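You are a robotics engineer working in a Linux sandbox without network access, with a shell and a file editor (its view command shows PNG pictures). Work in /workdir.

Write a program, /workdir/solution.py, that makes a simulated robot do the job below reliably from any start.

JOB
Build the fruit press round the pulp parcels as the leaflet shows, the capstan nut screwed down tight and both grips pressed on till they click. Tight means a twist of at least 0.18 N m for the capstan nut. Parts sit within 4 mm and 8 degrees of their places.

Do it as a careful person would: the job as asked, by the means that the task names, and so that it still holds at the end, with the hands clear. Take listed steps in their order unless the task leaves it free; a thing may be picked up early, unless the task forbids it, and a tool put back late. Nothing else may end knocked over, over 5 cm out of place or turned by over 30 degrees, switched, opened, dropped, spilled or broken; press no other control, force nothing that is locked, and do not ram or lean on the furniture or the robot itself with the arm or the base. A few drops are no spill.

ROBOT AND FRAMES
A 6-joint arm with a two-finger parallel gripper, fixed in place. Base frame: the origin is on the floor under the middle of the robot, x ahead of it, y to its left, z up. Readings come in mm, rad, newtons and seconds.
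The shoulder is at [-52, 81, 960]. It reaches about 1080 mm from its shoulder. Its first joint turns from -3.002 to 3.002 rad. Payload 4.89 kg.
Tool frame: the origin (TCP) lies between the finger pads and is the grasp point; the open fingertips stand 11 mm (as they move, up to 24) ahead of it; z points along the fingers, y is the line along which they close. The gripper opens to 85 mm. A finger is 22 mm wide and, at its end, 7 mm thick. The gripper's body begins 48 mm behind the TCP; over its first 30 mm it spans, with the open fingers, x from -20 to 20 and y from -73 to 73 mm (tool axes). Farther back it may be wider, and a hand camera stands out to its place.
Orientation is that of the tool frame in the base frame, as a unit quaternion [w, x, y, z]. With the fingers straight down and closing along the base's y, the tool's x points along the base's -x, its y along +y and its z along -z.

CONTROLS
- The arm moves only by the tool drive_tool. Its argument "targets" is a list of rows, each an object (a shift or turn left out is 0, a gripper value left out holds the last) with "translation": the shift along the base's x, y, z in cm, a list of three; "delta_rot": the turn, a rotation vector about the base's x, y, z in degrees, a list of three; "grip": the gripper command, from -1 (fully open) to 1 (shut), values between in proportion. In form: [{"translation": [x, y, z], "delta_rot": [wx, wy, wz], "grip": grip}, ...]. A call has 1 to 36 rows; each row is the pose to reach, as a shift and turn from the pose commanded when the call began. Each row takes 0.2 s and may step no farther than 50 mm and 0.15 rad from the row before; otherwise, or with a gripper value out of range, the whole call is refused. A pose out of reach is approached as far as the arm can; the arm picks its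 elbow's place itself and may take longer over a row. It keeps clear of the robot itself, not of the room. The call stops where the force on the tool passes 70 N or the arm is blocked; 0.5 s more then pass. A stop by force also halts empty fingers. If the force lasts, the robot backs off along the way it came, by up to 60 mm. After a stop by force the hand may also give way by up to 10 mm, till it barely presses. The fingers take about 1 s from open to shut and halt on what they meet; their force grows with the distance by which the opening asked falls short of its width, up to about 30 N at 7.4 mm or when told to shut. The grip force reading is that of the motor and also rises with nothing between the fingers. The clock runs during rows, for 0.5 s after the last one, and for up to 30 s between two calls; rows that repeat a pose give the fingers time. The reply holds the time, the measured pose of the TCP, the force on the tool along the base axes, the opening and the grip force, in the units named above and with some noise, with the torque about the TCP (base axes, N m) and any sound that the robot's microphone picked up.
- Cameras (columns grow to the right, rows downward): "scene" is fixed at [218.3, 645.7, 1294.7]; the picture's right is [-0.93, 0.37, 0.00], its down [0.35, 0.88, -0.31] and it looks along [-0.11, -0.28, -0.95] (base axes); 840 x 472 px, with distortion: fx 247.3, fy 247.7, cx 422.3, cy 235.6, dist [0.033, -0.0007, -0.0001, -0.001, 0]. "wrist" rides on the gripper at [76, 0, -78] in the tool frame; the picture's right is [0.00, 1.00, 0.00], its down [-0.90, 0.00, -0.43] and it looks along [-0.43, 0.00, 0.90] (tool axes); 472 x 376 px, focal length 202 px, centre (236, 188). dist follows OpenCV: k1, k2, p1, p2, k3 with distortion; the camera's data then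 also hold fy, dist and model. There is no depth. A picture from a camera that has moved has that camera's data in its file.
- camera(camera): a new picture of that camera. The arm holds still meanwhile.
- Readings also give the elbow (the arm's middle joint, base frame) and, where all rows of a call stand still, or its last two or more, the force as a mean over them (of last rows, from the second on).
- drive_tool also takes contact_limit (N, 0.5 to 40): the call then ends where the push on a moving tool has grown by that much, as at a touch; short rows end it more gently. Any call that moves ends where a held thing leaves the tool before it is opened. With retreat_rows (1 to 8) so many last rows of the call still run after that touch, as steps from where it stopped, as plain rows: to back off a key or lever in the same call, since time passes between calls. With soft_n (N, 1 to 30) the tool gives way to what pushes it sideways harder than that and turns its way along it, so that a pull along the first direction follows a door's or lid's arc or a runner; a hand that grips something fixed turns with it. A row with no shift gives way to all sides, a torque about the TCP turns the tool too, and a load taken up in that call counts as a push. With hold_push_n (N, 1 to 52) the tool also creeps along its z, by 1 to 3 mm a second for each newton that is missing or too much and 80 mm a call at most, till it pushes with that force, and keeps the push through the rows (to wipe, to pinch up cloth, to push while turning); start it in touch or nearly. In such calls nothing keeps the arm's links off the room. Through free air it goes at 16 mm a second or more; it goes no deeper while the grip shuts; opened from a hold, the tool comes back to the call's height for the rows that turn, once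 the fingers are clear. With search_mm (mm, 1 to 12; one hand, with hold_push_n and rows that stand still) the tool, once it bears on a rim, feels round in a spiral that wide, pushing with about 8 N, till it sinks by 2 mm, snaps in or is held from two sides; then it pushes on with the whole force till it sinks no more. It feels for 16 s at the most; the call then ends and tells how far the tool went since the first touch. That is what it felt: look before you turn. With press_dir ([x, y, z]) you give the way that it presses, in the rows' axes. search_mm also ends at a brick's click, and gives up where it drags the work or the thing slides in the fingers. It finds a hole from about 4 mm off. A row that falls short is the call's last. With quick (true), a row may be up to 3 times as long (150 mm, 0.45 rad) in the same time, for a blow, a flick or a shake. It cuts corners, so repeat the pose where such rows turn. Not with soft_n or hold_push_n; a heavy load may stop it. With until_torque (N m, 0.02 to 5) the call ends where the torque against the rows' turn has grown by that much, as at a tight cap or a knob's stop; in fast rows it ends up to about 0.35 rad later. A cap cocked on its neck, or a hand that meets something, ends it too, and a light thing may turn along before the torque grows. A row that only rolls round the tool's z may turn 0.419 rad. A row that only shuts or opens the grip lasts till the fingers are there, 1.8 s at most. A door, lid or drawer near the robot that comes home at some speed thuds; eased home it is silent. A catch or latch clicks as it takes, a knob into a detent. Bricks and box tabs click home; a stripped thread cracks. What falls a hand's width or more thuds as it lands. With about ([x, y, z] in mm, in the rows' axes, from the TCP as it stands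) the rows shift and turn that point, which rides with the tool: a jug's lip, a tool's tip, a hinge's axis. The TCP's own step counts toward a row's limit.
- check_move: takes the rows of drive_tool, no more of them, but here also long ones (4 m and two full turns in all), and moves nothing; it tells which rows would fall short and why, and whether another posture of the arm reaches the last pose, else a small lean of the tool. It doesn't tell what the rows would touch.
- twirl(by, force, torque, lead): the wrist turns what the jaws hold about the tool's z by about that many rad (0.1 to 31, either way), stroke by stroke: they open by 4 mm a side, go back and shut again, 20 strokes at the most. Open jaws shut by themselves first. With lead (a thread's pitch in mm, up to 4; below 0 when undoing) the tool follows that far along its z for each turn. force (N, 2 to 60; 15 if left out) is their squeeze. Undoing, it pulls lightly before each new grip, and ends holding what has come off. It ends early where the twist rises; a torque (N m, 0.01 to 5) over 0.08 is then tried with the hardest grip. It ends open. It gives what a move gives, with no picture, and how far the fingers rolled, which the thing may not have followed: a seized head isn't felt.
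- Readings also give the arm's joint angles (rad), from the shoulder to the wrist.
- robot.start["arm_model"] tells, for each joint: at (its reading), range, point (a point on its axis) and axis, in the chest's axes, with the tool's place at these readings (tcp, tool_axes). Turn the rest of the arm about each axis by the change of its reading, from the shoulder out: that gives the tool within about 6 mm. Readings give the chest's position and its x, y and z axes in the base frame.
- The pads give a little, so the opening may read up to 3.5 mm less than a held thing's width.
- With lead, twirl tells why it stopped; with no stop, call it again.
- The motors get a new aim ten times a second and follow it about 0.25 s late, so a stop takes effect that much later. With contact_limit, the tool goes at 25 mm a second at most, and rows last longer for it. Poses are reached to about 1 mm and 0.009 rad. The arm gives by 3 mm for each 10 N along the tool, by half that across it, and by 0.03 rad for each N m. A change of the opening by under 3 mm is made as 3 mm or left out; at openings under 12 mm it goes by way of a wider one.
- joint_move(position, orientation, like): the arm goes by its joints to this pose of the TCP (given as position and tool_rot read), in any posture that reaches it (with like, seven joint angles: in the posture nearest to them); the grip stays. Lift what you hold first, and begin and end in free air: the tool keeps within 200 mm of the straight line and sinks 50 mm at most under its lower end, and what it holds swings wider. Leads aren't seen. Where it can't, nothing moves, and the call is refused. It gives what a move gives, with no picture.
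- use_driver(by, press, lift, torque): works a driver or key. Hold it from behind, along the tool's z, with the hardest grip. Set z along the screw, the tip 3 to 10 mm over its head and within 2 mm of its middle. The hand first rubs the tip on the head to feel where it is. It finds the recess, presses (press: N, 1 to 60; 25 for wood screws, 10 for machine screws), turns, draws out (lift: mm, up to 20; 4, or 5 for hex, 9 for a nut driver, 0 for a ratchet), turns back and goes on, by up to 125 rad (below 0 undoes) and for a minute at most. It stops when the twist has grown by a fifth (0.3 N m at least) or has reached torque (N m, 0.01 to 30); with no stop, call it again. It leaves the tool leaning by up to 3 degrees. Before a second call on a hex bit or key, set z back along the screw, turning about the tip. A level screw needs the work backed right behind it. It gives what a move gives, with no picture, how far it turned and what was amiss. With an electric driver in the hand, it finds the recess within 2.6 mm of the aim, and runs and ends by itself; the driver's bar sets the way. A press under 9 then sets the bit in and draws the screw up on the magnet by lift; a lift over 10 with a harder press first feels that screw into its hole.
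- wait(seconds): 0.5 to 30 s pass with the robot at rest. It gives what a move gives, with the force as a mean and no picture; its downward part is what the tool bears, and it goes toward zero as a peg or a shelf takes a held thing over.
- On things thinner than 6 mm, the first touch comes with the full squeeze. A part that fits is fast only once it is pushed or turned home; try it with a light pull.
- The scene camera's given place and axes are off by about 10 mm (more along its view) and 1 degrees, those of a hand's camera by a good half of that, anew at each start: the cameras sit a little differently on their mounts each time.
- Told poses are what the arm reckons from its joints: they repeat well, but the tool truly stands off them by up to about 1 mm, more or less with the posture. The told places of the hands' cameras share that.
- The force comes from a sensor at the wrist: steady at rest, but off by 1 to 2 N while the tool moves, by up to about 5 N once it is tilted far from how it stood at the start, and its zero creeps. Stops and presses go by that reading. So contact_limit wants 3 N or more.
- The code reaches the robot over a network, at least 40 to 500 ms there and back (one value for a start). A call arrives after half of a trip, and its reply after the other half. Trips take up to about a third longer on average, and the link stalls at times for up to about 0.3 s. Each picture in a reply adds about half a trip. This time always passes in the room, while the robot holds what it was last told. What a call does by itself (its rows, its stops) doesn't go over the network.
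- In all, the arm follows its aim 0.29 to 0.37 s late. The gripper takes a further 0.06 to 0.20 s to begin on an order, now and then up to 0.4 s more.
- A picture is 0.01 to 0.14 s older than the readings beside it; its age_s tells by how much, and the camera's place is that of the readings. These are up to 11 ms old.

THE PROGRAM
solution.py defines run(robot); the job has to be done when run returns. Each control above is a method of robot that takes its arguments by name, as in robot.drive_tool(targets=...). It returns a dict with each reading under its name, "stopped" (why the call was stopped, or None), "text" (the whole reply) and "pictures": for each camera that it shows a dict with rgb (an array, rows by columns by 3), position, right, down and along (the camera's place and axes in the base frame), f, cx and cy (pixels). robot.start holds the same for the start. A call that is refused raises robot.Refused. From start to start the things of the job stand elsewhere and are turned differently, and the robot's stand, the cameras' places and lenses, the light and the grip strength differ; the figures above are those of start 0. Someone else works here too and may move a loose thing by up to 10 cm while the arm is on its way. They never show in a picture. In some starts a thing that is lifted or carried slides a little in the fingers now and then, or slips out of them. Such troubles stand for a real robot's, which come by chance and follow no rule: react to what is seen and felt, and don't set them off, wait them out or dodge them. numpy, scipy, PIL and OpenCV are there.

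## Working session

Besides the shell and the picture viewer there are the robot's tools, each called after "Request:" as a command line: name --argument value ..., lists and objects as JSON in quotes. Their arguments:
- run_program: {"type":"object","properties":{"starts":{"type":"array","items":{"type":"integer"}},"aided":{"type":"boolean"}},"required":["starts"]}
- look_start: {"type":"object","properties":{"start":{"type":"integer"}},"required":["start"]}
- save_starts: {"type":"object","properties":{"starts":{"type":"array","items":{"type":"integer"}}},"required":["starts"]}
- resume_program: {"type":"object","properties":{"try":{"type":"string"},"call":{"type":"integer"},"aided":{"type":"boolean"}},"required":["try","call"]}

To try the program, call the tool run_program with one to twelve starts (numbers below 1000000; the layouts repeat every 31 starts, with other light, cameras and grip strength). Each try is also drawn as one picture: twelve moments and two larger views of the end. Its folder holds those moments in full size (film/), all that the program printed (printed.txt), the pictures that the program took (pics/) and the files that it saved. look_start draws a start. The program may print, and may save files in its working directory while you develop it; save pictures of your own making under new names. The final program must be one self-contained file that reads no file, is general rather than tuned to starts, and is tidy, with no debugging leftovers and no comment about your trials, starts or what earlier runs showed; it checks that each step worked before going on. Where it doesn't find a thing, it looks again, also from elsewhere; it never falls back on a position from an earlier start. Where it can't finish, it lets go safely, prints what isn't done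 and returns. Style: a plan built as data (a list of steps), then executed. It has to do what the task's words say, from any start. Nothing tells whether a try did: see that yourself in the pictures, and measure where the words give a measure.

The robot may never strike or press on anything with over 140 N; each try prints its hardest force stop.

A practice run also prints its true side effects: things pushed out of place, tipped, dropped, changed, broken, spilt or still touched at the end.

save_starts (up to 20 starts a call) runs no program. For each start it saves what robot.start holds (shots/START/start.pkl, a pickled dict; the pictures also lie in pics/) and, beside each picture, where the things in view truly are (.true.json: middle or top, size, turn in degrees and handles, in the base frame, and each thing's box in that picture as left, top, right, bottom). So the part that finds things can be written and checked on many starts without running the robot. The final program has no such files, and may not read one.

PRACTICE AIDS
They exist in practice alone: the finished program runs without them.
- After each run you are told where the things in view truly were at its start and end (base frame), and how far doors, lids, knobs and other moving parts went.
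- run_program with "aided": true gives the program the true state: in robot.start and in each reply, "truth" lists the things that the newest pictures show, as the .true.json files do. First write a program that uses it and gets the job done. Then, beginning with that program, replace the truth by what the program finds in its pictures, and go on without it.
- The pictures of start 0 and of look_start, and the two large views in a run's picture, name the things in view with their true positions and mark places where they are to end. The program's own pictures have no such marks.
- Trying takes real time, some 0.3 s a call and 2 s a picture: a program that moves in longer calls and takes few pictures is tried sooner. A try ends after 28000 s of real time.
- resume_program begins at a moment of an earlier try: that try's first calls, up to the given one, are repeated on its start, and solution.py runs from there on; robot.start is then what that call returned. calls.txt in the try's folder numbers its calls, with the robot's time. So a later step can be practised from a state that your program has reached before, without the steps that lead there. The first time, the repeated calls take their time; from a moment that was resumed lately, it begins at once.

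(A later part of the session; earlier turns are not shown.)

```bash
cd /workdir; cat src/a_geom.py src/b_parts.py
```

```text
"""Builds the fruit press: finds the parts with the wrist camera and fits them in the leaflet's order."""
import itertools
import re
from collections import namedtuple
from functools import cached_property, lru_cache

import cv2
import numpy as np
from numpy.linalg import inv as inverse
from scipy.spatial import ConvexHull, cKDTree
from scipy.spatial.transform import Rotation

# ---------------------------------------------------------------- poses (4 x 4, mm and rad)

DEG = np.pi / 180
AHEAD, LEFT, UP = np.eye(3)


def shift(x=0.0, y=0.0, z=0.0):
    pose = np.eye(4)
    pose[:3, 3] = x, y, z
    return pose


def turn(x=0.0, y=0.0, z=0.0):
    pose = np.eye(4)
    pose[:3, :3] = cv2.Rodrigues(np.array([x, y, z], float))[0]
    return pose


def twist(six):
    return shift(*six[:3]) @ turn(*six[3:6])


def apply(pose, points):
    return np.asarray(points, float) @ pose[:3, :3].T + pose[:3, 3]


def rotvec(pose):
    return Rotation.from_matrix(pose[:3, :3]).as_rotvec()


def heading(pose):
    return np.arctan2(pose[1, 0], pose[0, 0])


def wrap(angle):
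    return (angle + np.pi) % (2 * np.pi) - np.pi


def norm(vector):
    return np.linalg.norm(vector, axis=-1)


def unit(vector):
    return vector / np.maximum(norm(vector), 1e-9)[..., None]


def about(point, change):
    """A change of pose made about a point."""
    return shift(*point) @ change @ shift(*-np.asarray(point))


def levelling(direction):
    """The least turn that makes this direction point up."""
    axis = np.cross(direction, UP)
    return turn(*unit(axis + (1e-8, 0, 0)) * np.arctan2(norm(axis), direction[2]))


def directions(count):
    """Directions spread evenly all round."""
    z, angle = 1 - (2 * np.arange(count) + 1) / count, np.arange(count) * np.pi * (3 - np.sqrt(5))
    return np.c_[np.sqrt(1 - z * z) * np.cos(angle), np.sqrt(1 - z * z) * np.sin(angle), z]


def gap(a, b):
    """Level distance between the origins of two poses."""
    return norm(a[:2, 3] - b[:2, 3])


def near(a, b, distance, angle):
    """Whether two poses differ by less than this distance and this angle."""
    return norm(a[:3, 3] - b[:3, 3]) < distance and (a[:3, :3] * b[:3, :3]).sum() > 1 + 2 * np.cos(angle)


def mean_pose(poses):
    changes = inverse(poses[0]) @ np.array(poses)
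    return poses[0] @ twist(np.mean([[*change[:3, 3], *rotvec(change)] for change in changes], 0))


# ---------------------------------------------------------------- shapes made of convex solids

def box(x0, x1, y0, y1, z0, z1):
    return np.array(list(itertools.product((x0, x1), (y0, y1), (z0, z1))), float)


def arc(radius, start=0.0, end=360.0, count=37):
    angles = np.linspace(start, end, count) * DEG
    return radius * np.c_[np.cos(angles), np.sin(angles)]


def prism(outline, *heights):
    return np.array([(x, y, z) for z in heights for x, y in outline], float)


def lathe(profile, x=0.0, y=0.0, count=37):
    return np.vstack([prism(arc(r, count=count)[:-1] + (x, y), z) for r, z in profile])


def ring(radius, z, x=0.0, y=0.0):
    return prism(arc(radius, count=int(np.clip(2 * radius, 13, 73))) + (x, y), z)


def spun(solid, degrees):
    return apply(turn(z=degrees * DEG), solid)


def faces_of(solid):
    faces = ConvexHull(solid).equations
    return faces[np.unique(faces.round(4), axis=0, return_index=True)[1]]


def depth_outside(solids_faces, points):
    """About how far each point lies outside the nearest of the convex solids; below 0 inside."""
    return np.min([(points @ faces[:, :-1].T + faces[:, -1]).max(1) for faces in solids_faces], 0)


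class Shape:
    """Convex solids; hollow ones hide nothing, unseen ones show no edges; lines lie on top faces, bands on sides."""

    def __init__(self, solids, hollow=(), lines=(), bands=(), unseen=(), crease=28.0, step=2.0):
        self.solids, self.filled = list(solids) + list(hollow), list(solids) + list(unseen)
        self.faces = [faces_of(solid) for solid in self.filled]
        self.corners = np.vstack(self.solids + list(lines) + list(bands))
        edges, first = [], 0
        for solid in self.solids:
            hull = ConvexHull(solid)
            for one, others in enumerate(hull.neighbors):
                for other in others[others > one]:
                    left, right = hull.equations[one, :3], hull.equations[other, :3]
                    if left @ right < 0.9999:
                        ends = np.intersect1d(hull.simplices[one], hull.simplices[other])
                        edges.append((*(ends + first), *left, *right, left @ right < np.cos(crease * DEG)))
            first += len(solid)
        for number, line in enumerate([*lines, *bands]):
            facing = [UP if number < len(lines) else np.cross(run, UP) for run in np.diff(line, axis=0)]
            edges += [(first + i, first + i + 1, *normal, *normal, True) for i, normal in enumerate(facing)]
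            first += len(line)
        edges = np.array(edges)
        ends = edges[:, :2].astype(int)
        lengths = norm(self.corners[ends[:, 1]] - self.corners[ends[:, 0]])
        counts = np.maximum(1, np.round(lengths / step)).astype(int)
        self.share = np.concatenate([(np.arange(n) + 0.5) / n for n in counts])[:, None]
        self.ends, edges = np.repeat(ends, counts, 0), np.repeat(edges, counts, 0)
        start, end = self.corners[self.ends[:, 0]], self.corners[self.ends[:, 1]]
        self.points = start + self.share * (end - start)
        self.tangents = (end - start) / norm(end - start)[:, None]
        self.left, self.right, self.sharp = edges[:, 2:5], edges[:, 5:8], edges[:, 8] > 0
        self.middle = (self.corners.min(0) + self.corners.max(0)) / 2
        self.radius = norm(self.corners - self.middle).max()

    @cached_property
    def skin(self):
        """Points spread over the whole surface."""
        cell = 3.0 if self.radius < 200 else 12.0
        points = [self.points]
        for solid in self.filled:
            for triangle in solid[ConvexHull(solid).simplices]:
                count = int(norm(triangle - np.roll(triangle, 1, 0)).max() / cell) + 1
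                points.append(np.array([(i, j, count - i - j) for i in range(count + 1)
                                        for j in range(count + 1 - i)]) @ triangle / count)
        points = np.vstack(points)
        return points[np.unique(np.round(points / cell), axis=0, return_index=True)[1]]

    @cached_property
    def skin_tree(self):
        return cKDTree(self.skin)

    @cached_property
    def hull(self):
        return self.corners[ConvexHull(self.corners).vertices]

    @cached_property
    def core(self):
        """Points spread through the inside."""
        grid = np.random.default_rng(0).uniform(self.corners.min(0), self.corners.max(0), (20000, 3))
        return grid[depth_outside(self.faces, grid) < 0]

    @cached_property
    def centre_of_mass(self):
        return self.core.mean(0)

    def settle(self, ups):
        """For each direction that points up when the shape is let go on a table, the one that does at rest."""
        corners = self.hull - self.centre_of_mass
        for step in np.r_[np.full(500, 1.0), np.linspace(1, 0, 60)] * DEG:
            lever = corners[(ups @ corners.T).argmin(1)]
            ups = unit(ups + step * unit(lever - (lever * ups).sum(1, keepdims=True) * ups))
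        return ups

    def edges_facing(self, eye):
        """Indices of the edge points that lie on a crease or on the outline, seen from the eye."""
        rays = eye - self.points
        left, right = (rays * self.left).sum(1) > 0, (rays * self.right).sum(1) > 0
        return np.flatnonzero((left != right) | (self.sharp & left))

    def hides(self, eye, points, swell):
        """Which points the solids, swollen by so many mm, hide from the eye."""
        hidden = np.zeros(len(points), bool)
        rays = points - eye
        along = np.clip(rays @ (self.middle - eye) / (rays * rays).sum(1), 0, 1)
        near = np.flatnonzero(norm(eye + along[:, None] * rays - self.middle) < self.radius + 3)
        for faces in self.faces if len(near) else ():
            start = points[near] @ faces[:, :3].T + faces[:, 3] - swell
            slope = faces[:, :3] @ eye + faces[:, 3] - swell - start
            cross = -start / np.where(np.abs(slope) < 1e-9, 1e-9, slope)
            enter = np.where(slope < 0, cross, 0).max(1).clip(0)
            leave = np.where(slope >= 0, cross, 1).min(1)
            hidden[near] |= enter < leave
        return hidden


def hand_solids(opening):
    """The gripper's pads and links at this opening, then its body and camera, in the tool frame."""
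    side = opening / 2
    reach = np.sqrt(57.5 ** 2 - (side - 5.7) ** 2)
    swing = np.arctan2(37, 44) - np.arctan2(side - 5.7, reach)
    tip, joint = reach - 33.2, np.array([side + 7.5, reach - 77.5])
    outer = joint + (18, -6.5)
    knuckle = np.array([30.6, -83.5]) + turn(z=swing)[:2, :2] @ (31.5, -3.7)

    def link(half_width, *pivots):
        return [(x, *(pivot + rim)) for x in (-half_width, half_width)
                for pivot in pivots for rim in arc(6.5, 0, 315, 8)]

    pad = [(x, side + y, tip + z) for x in (-11, 11) for y, z in ((0, 0), (7, 0), (13, -30), (13, -38), (0, -38))]
    finger = [pad, link(13.5, joint, outer), link(19.5, joint, np.array([13.2, -77.5])),
              link(13.5, outer, knuckle), link(8, knuckle, np.array([30.6, -83.5]))]
    camera = [(x, y, z) for y in (-15, 15) for x, z in ((68, -93), (93, -81), (105, -106), (80, -118))]
    stalk = [(x, y, z) for y in (-7, 7) for x, z in ((30, -136), (30, -122), (80, -100), (80, -114))]
    body = [np.vstack([box(-16, 16, -22, 22, -50, -48), box(-16, 16, -41, 41, -92, -76)]),
            lathe([(39, -290), (39, -98), (30, -88)], count=13), box(-57, -30, -19, 19, -126, -83), camera, stalk]
    fingers = [np.array(part) * (1, sign, 1) for part in finger for sign in (1, -1)]
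    return fingers + [np.array(part, float) for part in body]


# ---------------------------------------------------------------- the parts, each in its own frame

FLOOR, SPINDLE_TOP = 56.0, 212.0
EYE_X, EYE_Y, EYE_TOP, STAVE = 83.7, 11.6, 80.0, 25.0
PIN_X, ARM_TOP, PIN_TOP = 55.5, 10.2, 25.0
PRONG = 29.0


def pan_shape():
    lug = [(x, y, z) for y in (-7, 7) for x, z in ((70.8, FLOOR), (79.2, FLOOR), (79.2, 64.2), (74.2, 64.2))]
    rib = [(x, y, z) for x in (61.2, 72.3) for y, z in ((-1.3, FLOOR), (1.3, FLOOR), (0, 64.7))]
    spout = [(side * x, -y, z) for side in (1, -1)
             for x, y, z in ((16.7, 97, 65), (13.7, 97, 54), (11.1, 127, 56.2), (9.1, 127, 48))]
    spindle = lathe([(6.9, FLOOR), (6.9, 208), (4.5, SPINDLE_TOP)], count=25)
    leg = np.vstack([lathe([(7, 10)], 98, 0, 9), lathe([(8, 52)], 78, 0, 9)])
    feet = [spun(solid, 45 + 90 * k) for solid in (lathe([(13, 0), (8, 12)], 98, 0, 9), leg) for k in range(4)]
    return Shape([spindle, np.array(spout)] + [spun(lug, 45 + 90 * k) for k in range(4)] + [spun(rib, 0), spun(rib, 180)],
                 hollow=[lathe([(94, 52.8), (98.4, 67.1)], count=73)], lines=[ring(94.3, 67.1)],
                 unseen=feet + [lathe([(94, 53), (95, FLOOR - 0.5)])])


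def washer_shape(radius, thickness, hub, height):
    return Shape([lathe([(radius, 0), (radius, thickness)], count=49), lathe([(hub, thickness), (hub, height)])],
                 lines=[ring(7.8, height)], step=1.5)


def parcel_shape():
    def outline(inset):
        start = np.arcsin((19.6 + inset) / (55.5 - inset)) / DEG
        bow = arc(55.5 - inset, start, 180 - start, 21)
        return np.vstack([bow, [(bow[-1, 0] + 3.6, 14.5 + inset), (bow[0, 0] - 3.6, 14.5 + inset)]]) - (0, 35)
    layers = ((3.7, 0), (1.1, 1.8), (0, 6.1))
    return Shape([np.vstack([prism(outline(inset), z, 58 - z) for inset, z in layers])], crease=80)


def half_shape():
    def stave(k):
        start, end = 90 + STAVE * k - 10.75 - 1.6 * (k == -3), 90 + STAVE * k + 10.75 + 1.6 * (k == 3)
        return prism(np.vstack([arc(69.3, start, end, 5), arc(60.6, end, start, 2)]) - (0, 40), 0, 84.8)
    eyes = [lathe([(8.5, 56.1), (8.5, EYE_TOP)], x, EYE_Y - 40, 25) for x in (EYE_X, -EYE_X)]
    return Shape([stave(k) for k in range(-3, 4)] + eyes,
                 lines=[ring(5.7, EYE_TOP, x, EYE_Y - 40) for x in (EYE_X, -EYE_X)],
                 bands=[prism(arc(71.05, 2.55, 177.45, 29) - (0, 40), z) for z in (14.65, 28.4, 61.85, 74.65)])


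def board_shape():
    def tooth(*section):
        return np.array([(x, y, z) for y in (-8.1, 8.1) for x, z in section], float)
    outer = tooth((38.6, 29.2), (39.7, 35), (42.3, 35), (42.3, 29.2))
    return Shape([prism(arc(58, 1.5, 178.5, 25) - (0, 29.5), 0, 11.5), box(-42.3, 42.3, -8.1, 8.1, 11.5, 29.2),
                  tooth((-9.1, 29.2), (-8.8, 35), (8.8, 35), (9.1, 29.2)), outer, outer * (-1, 1, 1)])


def nut_shape():
    ends = [lathe([(radius, low), (radius, high)], x, 0, 21) for x in (PIN_X, -PIN_X)
            for radius, low, high in ((10.8, 0, ARM_TOP), (3.2, ARM_TOP, PIN_TOP))]
    return Shape([lathe([(14.7, 0), (14.7, 28)]), box(-PIN_X, PIN_X, -6.9, 6.9, 0.1, ARM_TOP - 0.1)] + ends,
                 lines=[ring(7.5, 28)], step=1.5)


def staple_shape():
    prongs = [lathe([(1.2, 0), (2.4, 2.5), (2.4, PRONG)], x, 0, 17) for x in (EYE_Y, -EYE_Y)]
    return Shape([box(-17.3, 17.3, -3.6, 3.6, PRONG, 50)] + prongs, step=1.0)


SHAPES = {
    "pan": pan_shape(),
    "disc": washer_shape(58.5, 3.5, 12.4, 36),
    "parcel": parcel_shape(),
    "half": half_shape(),
    "staple": staple_shape(),
    "holder": Shape([box(-30, 30, -35, 35, 0, 20)]),
    "board": board_shape(),
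    "block": Shape([box(-45.8, 45.8, -11.85, 11.85, 0.2, 23.7)]),
    "plate": washer_shape(42, 5.9, 15.9, 18),
    "nut": nut_shape(),
    "grip": Shape([lathe([(9.6, 0), (10.55, 14), (11.7, 30.5), (11.4, 36), (9.55, 41.3)], count=25)], crease=40, step=1.0),
}
SHAPES["bowl"] = Shape(SHAPES["pan"].solids[:1], hollow=SHAPES["pan"].solids[-1:], lines=[ring(94.3, 67.1)])
SHAPES["bore"] = Shape([lathe([(7.8, 0), (7.8, 0.5)])])
RACK_SEATS = [shift(0, y, 4) for y in (20, -20)]
SHAPES["rack"] = Shape(SHAPES["holder"].solids + [apply(seat, SHAPES["staple"].solids[0]) for seat in RACK_SEATS])
SHAPES["leaflet"] = Shape([np.array([(x, y, z) for y in (-217, 217) for x, z in ((0, 0), (147, 273), (190, 0))], float)], step=9)

# How many times a part looks the same in a turn about its z axis; round ones count as ROUND.
ROUND = 24
SYMMETRY = {"disc": ROUND, "plate": ROUND, "grip": ROUND, "block": 2, "staple": 2, "nut": 2, "rack": 2, "holder": 2}
# How a part lies on the table where it does not stand on its base.
LYING = {"grip": shift(0, 21, 9.6) @ turn(x=86.1 * DEG)}
# Turns that put another face up and still leave a part the same.
FLIPS = {"parcel": [about((0, 0, 29), turn(y=np.pi))],
         "block": [about((0, 0, 11.95), turn(x=k * np.pi / 2)) for k in (1, 2, 3)]}
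# Changes of pose that leave a part's outline much the same.
LOOKALIKES = {"half": [about((0, -40, 0), turn(z=side * STAVE * DEG)) for side in (1, -1)] + [about((0, 0, 42.4), turn(y=np.pi))],
              "staple": [about((0, 0, 39.5), turn(y=np.pi))],
              "grip": [inverse(LYING["grip"]) @ turn(z=np.pi) @ LYING["grip"]]}
# Colours as (mean, spread) of log red/green, log green/blue and log red, all relative to the table top.
RED = ((0.95, 0.06, -0.15), (0.33, 0.08, 0.5))
PINE = ((0.26, 0.43, 0.0), (0.07, 0.11, 0.28))
# Brass takes on the colour of what it mirrors: the room, the floor or the pan.
BRASS = [((0.29, 1.12, -0.05), (0.11, 0.19, 0.32)), ((0.55, 1.7, -0.2), (0.12, 0.25, 0.32)), ((1.4, 1.15, -0.9), (0.35, 0.16, 0.35))]
IRON = ((0.05, -0.03, -1.25), (0.07, 0.09, 0.36))
COLOURS = {
    "pan": [RED],
    "nut": [RED],
    "parcel": [((0.14, 0.21, 0.05), (0.045, 0.055, 0.22))],
    "half": [((0.37, 0.5, -0.3), (0.07, 0.12, 0.38)), ((0.15, 0.12, -1.25), (0.12, 0.18, 0.25))],
    "board": [PINE],
    "holder": [PINE],
    "rack": [PINE] + BRASS,
    "staple": BRASS,
    "block": [((0.42, 0.32, -0.6), (0.075, 0.09, 0.36))],
    "plate": [IRON],
    "grip": [((0.46, 0.38, 0.0), (0.12, 0.17, 0.2))],
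    "leaflet": [((0.45, 0.2, -0.3), (0.17, 0.17, 0.6)), ((0.2, 0.2, -0.1), (0.05, 0.1, 0.5))],
}


def coloured(kind):
    """The solids that have the part's colour: all but the pan's spindle and the staple's prongs."""
    return SHAPES[kind].solids[{"pan": slice(1, None), "staple": slice(1)}.get(kind, slice(None))]


def lying(kind):
    return LYING.get(kind, np.eye(4))


def alike(kind, pose):
    """The poses, turned about its z axis, in which the part looks just the same."""
    count = SYMMETRY.get(kind, 1)
    return [pose @ turn(z=2 * np.pi * k / count) for k in range(count)]


def tidiest(kind, pose):
    """Of the poses in which the part looks just the same, the one nearest to how it is laid out."""
    poses = alike(kind, pose) if kind in LYING else [pose] + [pose @ flip for flip in FLIPS.get(kind, ())]
    return max(poses, key=lambda same: same[2, :3] @ lying(kind)[2, :3])


@lru_cache(maxsize=None)
def rests_of(kind):
    """The directions in a part that point up when it rests on a table, on one side or another."""
    rests = [lying(kind)[2, :3]]
    for up in SHAPES[kind].settle(directions(150)):
        if (np.array(rests) @ up).max() < np.cos(12 * DEG):
            rests.append(up)
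    return np.array(rests)


def both_sides(pose):
    return [pose, turn(z=np.pi) @ pose]


# The kind of part that carries a part, its places in that frame, the stations on its way down as (outward, upward)
# offsets, and the height over its place under which it counts as having gone in.
Seat = namedtuple("Seat", "carrier places stations entered")
SEATS = {
    "disc": Seat("pan", [shift(z=FLOOR)], [(0, 163), (0, 0)], 8.0),
    "parcel": Seat("pan", both_sides(shift(0, 35.3, FLOOR + 3.5)), [(5, 66), (2, 7), (0, 0)], 6.0),
    "half": Seat("pan", both_sides(shift(0, 40, FLOOR)), [(3, 93), (1.5, 14), (0.6, 0)], 2.5),
    "staple": Seat("half", both_sides(shift(EYE_X, 0, FLOOR + EYE_TOP - PRONG) @ turn(z=np.pi / 2)), [(0, 36), (0, 0)], 9.0),
    "board": Seat("half", both_sides(shift(0, 29.5, 117.6)), [(9, 32), (0, 29), (0, 0)], 4.0),
    "block": Seat("board", both_sides(shift(24, 0, 147.4) @ turn(z=np.pi / 2)), [(1, 30), (0, 0)], 3.5),
    "plate": Seat("pan", [shift(z=171.7)], [(0, 48), (0, 0)], 6.0),
    "nut": Seat("pan", [shift(z=189.9)], [(0, 30), (0, 0)], 15.5),
    "grip": Seat("nut", both_sides(shift(PIN_X, 0, ARM_TOP)), [(0, 22), (0, 0)], 5.0),
}
```

```bash
cd /workdir; cat src/f_plan.py
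```

```text
# ---------------------------------------------------------------- grasps and free room

def along(*offsets):
    return [(shift(x=x), 0.04 * abs(x)) for x in offsets]


STAVES = {k: shift(y=-40) @ turn(z=STAVE * k * DEG) @ shift(y=64.3) for k in range(-3, 4)}
# Where a part is held: its width there, the lowest and highest level for the pads, and the places with their costs.
HOLDS = {
    "disc": (24.8, 9.0, 36.0, along(0)),
    "parcel": (41.0, 30.0, 58.0, along(0, 12, -12, 24, -24, 27, -27)),
    "half": (10.0, 66.0, 85.0, [(STAVES[k], 1.5 * k * k) for k in range(-2, 3)]),
    "staple": (34.6, 35.5, 50.0, [(turn(z=np.pi / 2), 0.0)]),
    "board": (16.2, 14.0, 30.0, along(0, 12, -12, 17, -17, 24, -24)),
    "block": (24.0, 9.0, 24.0, along(0, 12, -12, 25, -25, 30, -30)),
    "plate": (31.8, 7.7, 18.0, along(0)),
    "nut": (29.4, 12.7, 28.0, along(0)),
    "grip": (23.4, 3.0, 18.0, [(inverse(LYING["grip"]) @ shift(y=-8) @ turn(z=np.pi / 2), 0.0)]),
}
# Where a part that has fallen can be pinched: a point between the pads, the closing direction and the width.
PINCHES = {
    "disc": [((0, 0, 22), LEFT, 24.8), ((48, 0, 1.75), UP, 3.5)],
    "parcel": [((x, -1, z), LEFT, 41.0) for x in (0, 22, -22) for z in (16, 42)]
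    + [((0, y, 29), UP, 58.0) for y in (13, 0, -14)],
    "half": [(stave[:3, 3] + z * UP, stave[:3, 1], 10.0) for stave in STAVES.values() for z in (10, 42, 75)],
    "staple": [((0, 0, 42), AHEAD, 34.6), ((0, 0, 42), LEFT, 7.2)],
    "board": [((x, 0, 22), LEFT, 16.2) for x in (0, 32, -32)] + [((x, 0, 5.7), LEFT, 56.0) for x in (10, -10)]
    + [((x, y, 5.7), UP, 11.5) for x, y in ((0, 21), (25, -20), (-25, -20), (46, -20), (-46, -20))] + [((0, 0, 17.5), UP, 35.0)],
    "block": [((x, 0, 12), closing, 23.7) for x in (0, 20, -20, 35, -35) for closing in (LEFT, UP)],
    "plate": [((0, 0, 12.5), LEFT, 31.8), ((33, 0, 3), UP, 5.9), ((0, 0, 3), LEFT, 84.0)],
    "nut": [((0, 0, 18), LEFT, 29.4), ((0, 0, 14), UP, 28.0)] + [((x, 0, 5), LEFT, 21.6) for x in (PIN_X, -PIN_X)]
    + [((x, 0, 5), closing, width) for x in (31, -31) for closing, width in ((LEFT, 13.8), (UP, ARM_TOP))],
    "grip": [((0, 0, 29), LEFT, 23.4), ((0, 0, 20.6), UP, 41.3)],
}
TILTS = (0, 14, -14, 28, -28, 38, -38, 46, -46, 55, -55)
PICK_PLAY, RELEASE_PLAY = 15.0, 8.0
# The room that each solid of the hand would like to have, and the least that the pads get on the table and on the press.
ELBOW_ROOM, AMPLE, SNUG = np.array(10 * [12.0] + 5 * [15.0]), 2.0, 0.5
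LIFTS = (0, 12, 28, 50, 80, 120)
LEVELS = (22, 45, 75, 105, 145, 185, 230, 290)
STRAIGHT_UP = np.zeros(3)
SLIGHT_LEAN, SLANTS, SWIVELS = 20 * DEG, (10, -10, 20, -20, 30, -30), (15, -15, 30, -30, 45, -45)
FLAT_STAPLE = shift(0, 25, 3.6) @ turn(x=np.pi / 2)
SKEWS = [(slant, 0) for slant in SLANTS] + [(0, swivel) for swivel in SWIVELS]

# A way to handle a part: the hand comes from the offset back, takes it at source @ grasp, draws it free by the offset
# out and brings it to the target.
Move = namedtuple("Move", "cost thing grasp width source target back out",
                  defaults=(np.inf, *5 * [None], STRAIGHT_UP, STRAIGHT_UP))


def cheapest(moves):
    return min(moves, key=lambda move: move.cost, default=Move())


def opened(width, play=PICK_PLAY):
    return min(85.0, width + play)


@lru_cache(maxsize=None)
def pad_corners(opening):
    return np.vstack(hand_solids(opening)[:2])


def tip_at(opening):
    return pad_corners(opening)[:, 2].max()


def lowest(tool, opening):
    """The height of the fingertips."""
    return apply(tool, pad_corners(opening))[:, 2].min()


def between_pads(points, opening, margin):
    """The y of those points in the tool frame that lie between the pads, or within the margin behind their faces."""
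    (x, y, z), tip = points.T, tip_at(round(opening, 1))
    return y[(np.abs(x) < 11) & (z < tip) & (z > tip - 38) & (np.abs(y) < opening / 2 + margin)]


@lru_cache(maxsize=None)
def grasps_of(kind):
    """The usual ways to hold a part, each as a cost, a tool pose in the part's frame and a width."""
    width, low, top, places = HOLDS[kind]
    tip, grasps = tip_at(width), []
    for tilt in TILTS:
        pose = hand_pose((0, 0, 0), 0.0, tilt * DEG)
        pad = apply(pose, [(x, 0, tip - z) for x in range(-11, 12, 2) for z in range(0, 39, 2)])
        lift = (low + 5 if kind == "half" and abs(tilt) > 30 else low) - pad[:, 2].min()
        touching = pad[pad[:, 2] + lift <= top, 0]
        pose = shift(-(touching.min() + touching.max()) / 2, 0, lift) @ pose
        sides = (0,) if kind in SYMMETRY and kind not in LYING else (0, np.pi)
        grasps += [(cost + abs(tilt) / 25 + 0.3 * (tilt < 0), place @ turn(z=side) @ pose, width)
                   for place, cost in places for side in sides]
    return grasps


def pinches_of(thing, table, skews=((0, 0),)):
    """The ways to pinch a part just as it lies, in the same form; skews slant and swivel the closing direction."""
    grasps, skin = [], apply(thing.pose, thing.shape.skin)
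    for pose, pinch, (slant, swivel) in itertools.product(alike(thing.kind, thing.pose)[::2], PINCHES[thing.kind], skews):
        point, closing, width = pinch
        cost = 0.03 * norm(point - thing.shape.centre_of_mass) + 3 * (width < 8) + abs(slant + swivel) / 6
        point, closing, tip = apply(pose, point), pose[:3, :3] @ closing, tip_at(width)
        if abs(closing[2]) > 0.7 and (swivel or (slant and width > 6)):
            continue
        closing = apply(turn(z=swivel * DEG) @ turn(*slant * DEG * unit(np.cross(closing, UP) + (1e-6, 0, 0))), closing)
        corners = np.vstack([hand_bulk(round(opening)).corners for opening in (width, opened(width))])
        upward = (UP - closing * closing[2]) / max(0.05, 1 - closing[2] ** 2)
        for side, angle, deep in itertools.product((1, -1), np.arange(0, 360, 15) * DEG, (9, 16)):
            tool = shift(*point) @ inverse(levelling(side * closing)) @ turn(x=np.pi / 2) @ turn(y=angle) @ shift(z=deep - tip)
            tool = shift(*upward * max(0, table + 2.3 - apply(tool, corners)[:, 2].min())) @ tool
            x, _, z = apply(inverse(tool), point)
            inset = min(11 - abs(x), tip - z)
            if tool[2, 2] < -0.25 and inset > -1 and (len(skews) == 1 or awkwardness(tool) < np.inf):
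                between = between_pads(apply(inverse(tool), skin), width, 15)
                low, high = (between.min(), between.max()) if (slant or swivel) and len(between) else (-width / 2, width / 2)
                grasps.append((cost + max(0, 10 - inset) / 4, inverse(thing.pose) @ tool @ shift(y=(low + high) / 2), high - low))
    return [entry for entry in grasps if entry[2] <= 84]


class Bulk:
    """Convex solids in one frame, packed for quick distance checks."""

    def __init__(self, solids):
        faces = [faces_of(solid) for solid in solids]
        self.starts = np.cumsum([0] + [len(some) for some in faces[:-1]])
        self.faces, self.corners = np.vstack(faces), np.vstack(solids)

    def distances(self, points):
        return np.maximum.reduceat(points @ self.faces[:, :3].T + self.faces[:, 3], self.starts, 1).min(0)


@lru_cache(maxsize=None)
def hand_bulk(opening):
    return Bulk(hand_solids(opening))


@lru_cache(maxsize=None)
def part_bulk(kind):
    return Bulk(SHAPES[kind].solids)


def awkwardness(tool):
    """A cost for the arm's posture at this tool pose, infinite where it can't work there."""
    posture = Posture(tool)
    if not posture.possible or abs(posture.roll) > ROLL_LIMIT - 0.15 or tool[2, 2] > 0.01:
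        return np.inf
    slack = min(posture.slack, Posture(raised(tool, 45)).slack)
    if slack < 6:
        return np.inf
    out, aside, _ = turn(z=-bearing(tool[:3, 3]))[:3, :3] @ tool[:3, 2]
    stretch = max(0, 30 - slack, 2 * (posture.slack - 545)) / 15
    return stretch + 4 * max(0, tool[2, 2] + 0.5) + 3 * max(0, -out) + abs(aside) + abs(posture.roll) / 8


def way_out(pose, back):
    """Poses on the way back by this offset and then up."""
    sideways = [shift(*share * back) @ pose for share in (0, 0.2, 0.45, 0.7) if back.any()]
    return sideways + [raised(shift(*back) @ pose, lift) for lift in LIFTS]


def withdrawal(kind, pose, grasp, opening):
    """The offset by which the hand draws back from a part it has let go: level, where a finger lies under the part."""
    tool, skin = pose @ grasp, apply(pose, SHAPES[kind].skin[::2])
    slant, bulk = abs(tool[2, 1]), hand_bulk(round(opening))
    if slant < 0.12 and all(bulk.distances(apply(inverse(out), skin)).min() > 0 for out in way_out(tool, STRAIGHT_UP)[1:]):
        return STRAIGHT_UP
    return -45 * unit(tool[:3, 2] * (1, 1, slant < 0.6))


class Room:
    """The free room above the table, over the area that the parts are spread on."""

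    def __init__(self, table, area, footprint, things):
        self.table, self.area, self.footprint, self.things = table, area, footprint, things
        self.clouds = [apply(thing.pose, thing.shape.skin) for thing in things]
        self.lows, self.highs = (np.array([pick(cloud, 0) for cloud in self.clouds]) for pick in (np.min, np.max))
        self.coarse = np.vstack([cloud[::9] for cloud in self.clouds])

    def only(self, things):
        return Room(self.table, self.area, self.footprint, things)

    def along_with(self, thing):
        return self.only(self.things + [thing])

    def gaps(self, pose, bulk):
        """How far each of the bulk's solids stays from the things."""
        corners = apply(pose, bulk.corners)
        low, high = corners.min(0) - 16, corners.max(0) + 16
        close = [self.clouds[i] for i in np.flatnonzero(((self.highs > low) & (self.lows < high)).all(1))]
        points = np.vstack(close + [high])
        points = apply(inverse(pose), points[((points >= low) & (points <= high)).all(1)])
        within = ((points > bulk.corners.min(0) - 16) & (points < bulk.corners.max(0) + 16)).all(1)
        return bulk.distances(np.vstack([points[within], (0, 0, 1000)]))

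    def arm_is_clear(self, tool, overhang=215.0):
        """Whether the arm's links miss the things and the table and stay about over the area."""
        for start, end, radius in Posture(tool).links:
            share = np.clip((self.coarse - start) @ (end - start) / ((end - start) @ (end - start)), 0, 1)
            if (min(norm(self.coarse - start - share[:, None] * (end - start)).min(),
                    start[2] - self.table - 8, end[2] - self.table - 8) < radius + 8
                    or depth_outside([self.area], start[None, :2])[0] > overhang):
                return False
        return True

    def crowding(self, tool, opening, least=AMPLE, back=STRAIGHT_UP):
        """A cost for how near the hand comes to things at this pose and on its way out, infinite where it is too near."""
        bulk, drawn = hand_bulk(round(opening)), shift(*back) @ tool
        heights = apply(tool, bulk.corners)[:, 2] - self.table
        if (heights.min() < least or heights[bulk.corners[:, 2] < -45].min() < 8 or not self.arm_is_clear(tool)
                or (back.any() and not (Posture(drawn).possible and self.arm_is_clear(drawn)))):
            return np.inf
        gaps = np.inf
        for pose in way_out(tool, back):
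            gaps = np.minimum(gaps, self.gaps(pose, bulk))
            if gaps[:2].min() < least or gaps[2:].min() < least + 2:
                return np.inf
        return (np.maximum(0, ELBOW_ROOM - gaps) ** 2).sum() / 36 + 3 * np.maximum(0, 2 - gaps).sum()

    def lifts_clear(self, kind, pose, grasp, opening, level):
        """Whether hand and part get straight up to this level, or stay clear where the arm's reach makes them give way."""
        bulks = (inverse(grasp), part_bulk(kind)), (np.eye(4), hand_bulk(round(opening)))
        for lift in np.arange(self.table + level - pose[2, 3], 30, -15):
            straight = raised(pose @ grasp, lift)
            if Posture(straight).possible:
                break
            given = within_reach(straight, CARRYING_LEAN)
            if any(self.gaps(given @ at, bulk).min() < min(4, self.gaps(straight @ at, bulk).min() - 1) for at, bulk in bulks):
                return False
        return True

    def easiest(self, kind, poses, grasp, opening, bound=np.inf):
        """The cost and the part's pose among these at which the grasp is the easiest, the fingers closing level."""
        ranked = [(awkwardness(pose @ grasp), pose) for pose in poses if abs((pose @ grasp)[2, 1]) < 0.12]
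        best = (bound, None)
        for cost, pose in sorted(ranked, key=lambda entry: entry[0]):
            if cost < best[0]:
                least, level = (SNUG, SPINDLE_TOP + 20) if pose[2, 3] > self.table + FLOOR - 5 else (AMPLE, 105)
                cost += self.crowding(pose @ grasp, opening, least)
                best = (cost, pose) if cost < best[0] and self.lifts_clear(kind, pose, grasp, opening, level) else best
        return best if best[1] is not None else (np.inf, None)

    def route(self, start, goal, bulk, loaded):
        """Poses on a clear way from start to goal; a load stays as low as it can."""
        poses = [start] + path(start, goal, 30)
        bottoms = [apply(pose, bulk.corners)[:, 2].min() - self.table for pose in poses]
        needs = []
        for index, (pose, bottom) in enumerate(zip(poses, bottoms)):
            least = max(bottom, 105) if not loaded else 0 if 0 < index < len(poses) - 1 else bottom
            for level in np.unique(np.maximum(LEVELS, least)):
                lifted = within_reach(raised(pose, level - bottom), CARRYING_LEAN)
                if self.gaps(lifted, bulk).min() > 14 and self.arm_is_clear(raised(lifted, -6), np.inf):
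                    break
            needs.append(level)
        levels = [min(max(needs[:index + 2]), max(needs[max(0, index - 1):])) for index in range(len(poses))]
        lifts = np.subtract(levels, bottoms)
        descent = [raised(goal, lift) for lift in np.arange(30, lifts[-1], 30)[::-1]]
        return [within_reach(pose, CARRYING_LEAN) for pose in [*map(raised, poses, lifts), *descent]] + [goal]

    def open_points(self, tree):
        """Points on the table within the footprint, the roomiest and handiest first."""
        points = np.array([polar(angle, radius, 0)[:2] for radius in range(500, 860, 15)
                           for angle in np.arange(-np.pi, np.pi, 15 / radius)])
        points, taken = points[depth_outside([self.footprint], points) < 0], []
        rooms = np.minimum(tree.query(points)[0], 35 - depth_outside([self.footprint], points))
        for point in points[np.argsort(np.maximum(0, norm(points - SHOULDER[:2]) - 720) / 6 - rooms)]:
            if len(taken) < 14 and all(norm(point - other) > 40 for other in taken):
                taken.append(point)
        return taken

    @cached_property
    def clearings(self):
        """Open points, each with the room round it."""
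        tree = cKDTree(self.coarse[:, :2])
        return [(point, tree.query(point)[0]) for point in self.open_points(tree)]

    def free_spots(self, kind, shunned=np.zeros((0, 2))):
        """Poses for a part on the free table top, the roomiest first."""
        tree, poses = cKDTree(np.vstack([self.coarse[:, :2], shunned])), []
        for point, yaw in itertools.product(self.open_points(tree), np.arange(0, 360, 20) * DEG):
            pose = shift(*point, self.table) @ turn(z=yaw) @ (FLAT_STAPLE if kind == "staple" else lying(kind))
            outline = apply(pose, SHAPES[kind].points)[:, :2]
            room = tree.query(outline)[0].min()
            if room > 14 and depth_outside([self.footprint], outline).max() < 0:
                poses.append((room, pose))
        return [pose for _, pose in sorted(poses, key=lambda entry: -entry[0])]


# ---------------------------------------------------------------- ways to move a part

def best_transfer(room, thing, targets, grasps):
    """The easiest way to move a part to one of the target poses with a single grasp."""
    best = Move()
    for cost, grasp, width in sorted(grasps, key=lambda entry: entry[0]):
        taking, source = room.easiest(thing.kind, alike(thing.kind, thing.pose), grasp, opened(width), best.cost - cost)
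        if source is not None:
            leaving, target = room.easiest(thing.kind, targets or [source], grasp, opened(width, RELEASE_PLAY), best.cost - cost - taking)
            if target is not None:
                best = Move(cost + taking + leaving, thing, grasp, width, source, target)
    return best


def best_detour(room, thing, grasps, spots, targets=(), onward=()):
    """The easiest way to move a part to one of the spots, from where it can go on to one of the targets, if any."""
    grasps = [entry for entry in grasps if best_transfer(room, thing, None, [entry]).thing]
    onward = [entry for entry in onward if room.easiest(thing.kind, targets, entry[1], opened(entry[2], RELEASE_PLAY))[1] is not None]
    moves = []
    for spot in spots if grasps and (onward or not targets) else ():
        there = best_transfer(room, thing, alike(thing.kind, spot), grasps)
        rest = best_transfer(room, Thing(thing.kind, spot), targets, onward).cost if there.thing and targets else 0
        if there.cost + rest < np.inf:
            moves.append(there._replace(cost=there.cost + rest + gap(spot, thing.pose) / 150))
        if len(moves) == 10:
            break
    return cheapest(moves)


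@lru_cache(maxsize=None)
def tipping(kind):
    """Directions in a part that may point up when it is let go, with how far it then leans at rest, and costs."""
    circle = prism(arc(1, 0, 357, 120), 0)
    ups = np.vstack([rests_of(kind), directions(1500), circle[:, [0, 2, 1]], circle[:, [2, 0, 1]]])
    rests = SHAPES[kind].settle(ups)
    leans = np.min([np.abs(np.arccos(np.clip(rests @ flip[2, :3], -1, 1)) - np.arccos(lying(kind)[2, 2]))
                    for flip in [np.eye(4)] + FLIPS.get(kind, [])], 0)
    margins = np.arccos(np.where(leans > leans[:, None] + 0.5, ups @ ups.T, -1).max(1).clip(-1, 1))
    heights = ((SHAPES[kind].centre_of_mass - SHAPES[kind].hull) @ rests.T).max(0)
    costs = leans * (9 + 0.25 * (heights - heights.min())) + 3 * norm(ups - rests) + 12 * np.maximum(0, 0.5 - margins)
    return ups[margins > 0.14], leans[margins > 0.14], costs[margins > 0.14]


def best_attitude(kind, grasp, width):
    """How to hold a part over the table so that it drops nearest to upright: a cost, its lean at rest and its pose."""
    ups, leans, costs = tipping(kind)
    hand = hand_bulk(round(opened(width, RELEASE_PLAY))).corners
    floors = (apply(grasp, hand) @ ups.T - np.where(hand[:, 2:] < -45, 9, 3.5)).min(0)
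    hull = SHAPES[kind].hull - SHAPES[kind].centre_of_mass
    heights = SHAPES[kind].hull @ ups.T
    bottoms = heights.min(0)
    drops, closing, pointing = np.maximum(0, bottoms - floors), ups @ grasp[:3, 1], ups @ grasp[:3, 2]
    costs = costs + drops * (0.2 + 0.5 * np.abs(closing)) + 2 * np.abs(closing) + 4 * np.maximum(0, pointing + 0.6)
    # A part that rests on the lower finger rolls off it, unless its weight is in line with the finger and its foot.
    finger = apply(grasp, np.outer(np.sign(closing), (0, -width / 2, 0))) - SHAPES[kind].centre_of_mass
    feet = np.ma.array(hull @ unit(np.cross(finger, ups)).T, mask=heights > bottoms + 0.5)
    costs += 0.7 * closing ** 2 * np.clip(np.maximum(feet.min(0), -feet.max(0)).data, 0, 15)
    costs[(pointing > -0.3) | (drops > 30)] = np.inf
    best = costs.argmin()
    x, y, _ = apply(levelling(ups[best]), SHAPES[kind].middle)
    return costs[best], leans[best], shift(-x, -y, -min(bottoms[best], floors[best])) @ levelling(ups[best])


def best_release(room, thing, grasp, width):
    """A cost and the pose in which to let a part go; one that stays on its side has its top turned half to the robot."""
    cost, lean, attitude = best_attitude(thing.kind, grasp, width)
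    ranked, opening = [], opened(width, RELEASE_PLAY)
    for (point, free), yaw in itertools.product(room.clearings[:10], np.arange(0, 360, 20) * DEG):
        pose = shift(*point, room.table) @ turn(z=yaw) @ attitude
        facing = abs(0.7 + pose[:2, 2] @ unit(point - SHOULDER[:2])) + 2 * near(pose, thing.pose, 150, 50 * DEG)
        ranked.append((awkwardness(pose @ grasp) + max(0, thing.shape.radius + 30 - free) / 8 + gap(pose, thing.pose) / 250
                       + max(0, distance_out(point) - 720) / 80 + 3 * (lean > 0.5) * facing, pose))
    for effort, pose in sorted(ranked, key=lambda entry: entry[0]) if cost < np.inf else ():
        if effort < np.inf and room.gaps(pose, part_bulk(thing.kind)).min() > 8:
            effort += room.crowding(pose @ grasp, opening, back=withdrawal(thing.kind, pose, grasp, opening))
            if effort < np.inf:
                return cost + effort, pose
    return np.inf, None


def best_pinch(room, thing, pinches, targets=()):
    """The easiest way to get a fallen part to one of the targets, or else to stand it up on the table."""
    crowded, bulk, ranked, moves = room.along_with(thing), part_bulk(thing.kind), [], []
    jammed = min(-3, room.gaps(thing.pose, bulk).min() - 2)

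    def comes_free(out):
        return all(room.gaps(pose, bulk).min() > jammed for pose in way_out(thing.pose, out))

    slides = [out for length in (35, 70) for out in prism(arc(length, 0, 330, 12), 4) if comes_free(out)]
    for cost, grasp, width in pinches:
        cost += awkwardness(thing.pose @ grasp)
        if cost < np.inf:
            leaving = min(awkwardness(pose @ grasp) for pose in targets) if targets else best_attitude(thing.kind, grasp, width)[0]
            ranked.append((cost + leaving, cost, grasp, width))
    for _, cost, grasp, width in sorted((entry for entry in ranked if entry[0] < np.inf), key=lambda entry: entry[0]):
        tool, least = thing.pose @ grasp, min(1.5, 84 - width)
        backs = (STRAIGHT_UP, -45 * tool[:3, 2], 4 * UP - 90 * unit(tool[:3, 2] * (1, 1, 0)))
        takings = ((crowded.crowding(tool, opened(width), least, back), back) for back in backs)
        taking, back = next((entry for entry in takings if entry[0] < np.inf), (np.inf, None))
        if back is None:
            continue
        outs = (out for out in slides if room.crowding(tool, width, least, out) < np.inf)
        out = back if comes_free(back) else next(outs, None)
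        if out is None:
            continue
        leaving, target = (room.easiest(thing.kind, targets, grasp, opened(width, RELEASE_PLAY)) if targets
                           else best_release(room, thing, grasp, width))
        if target is not None:
            moves.append(Move(cost + taking + leaving, thing, grasp, width, thing.pose, target, back, out))
        if len(moves) == 8:
            break
    return cheapest(moves)
```

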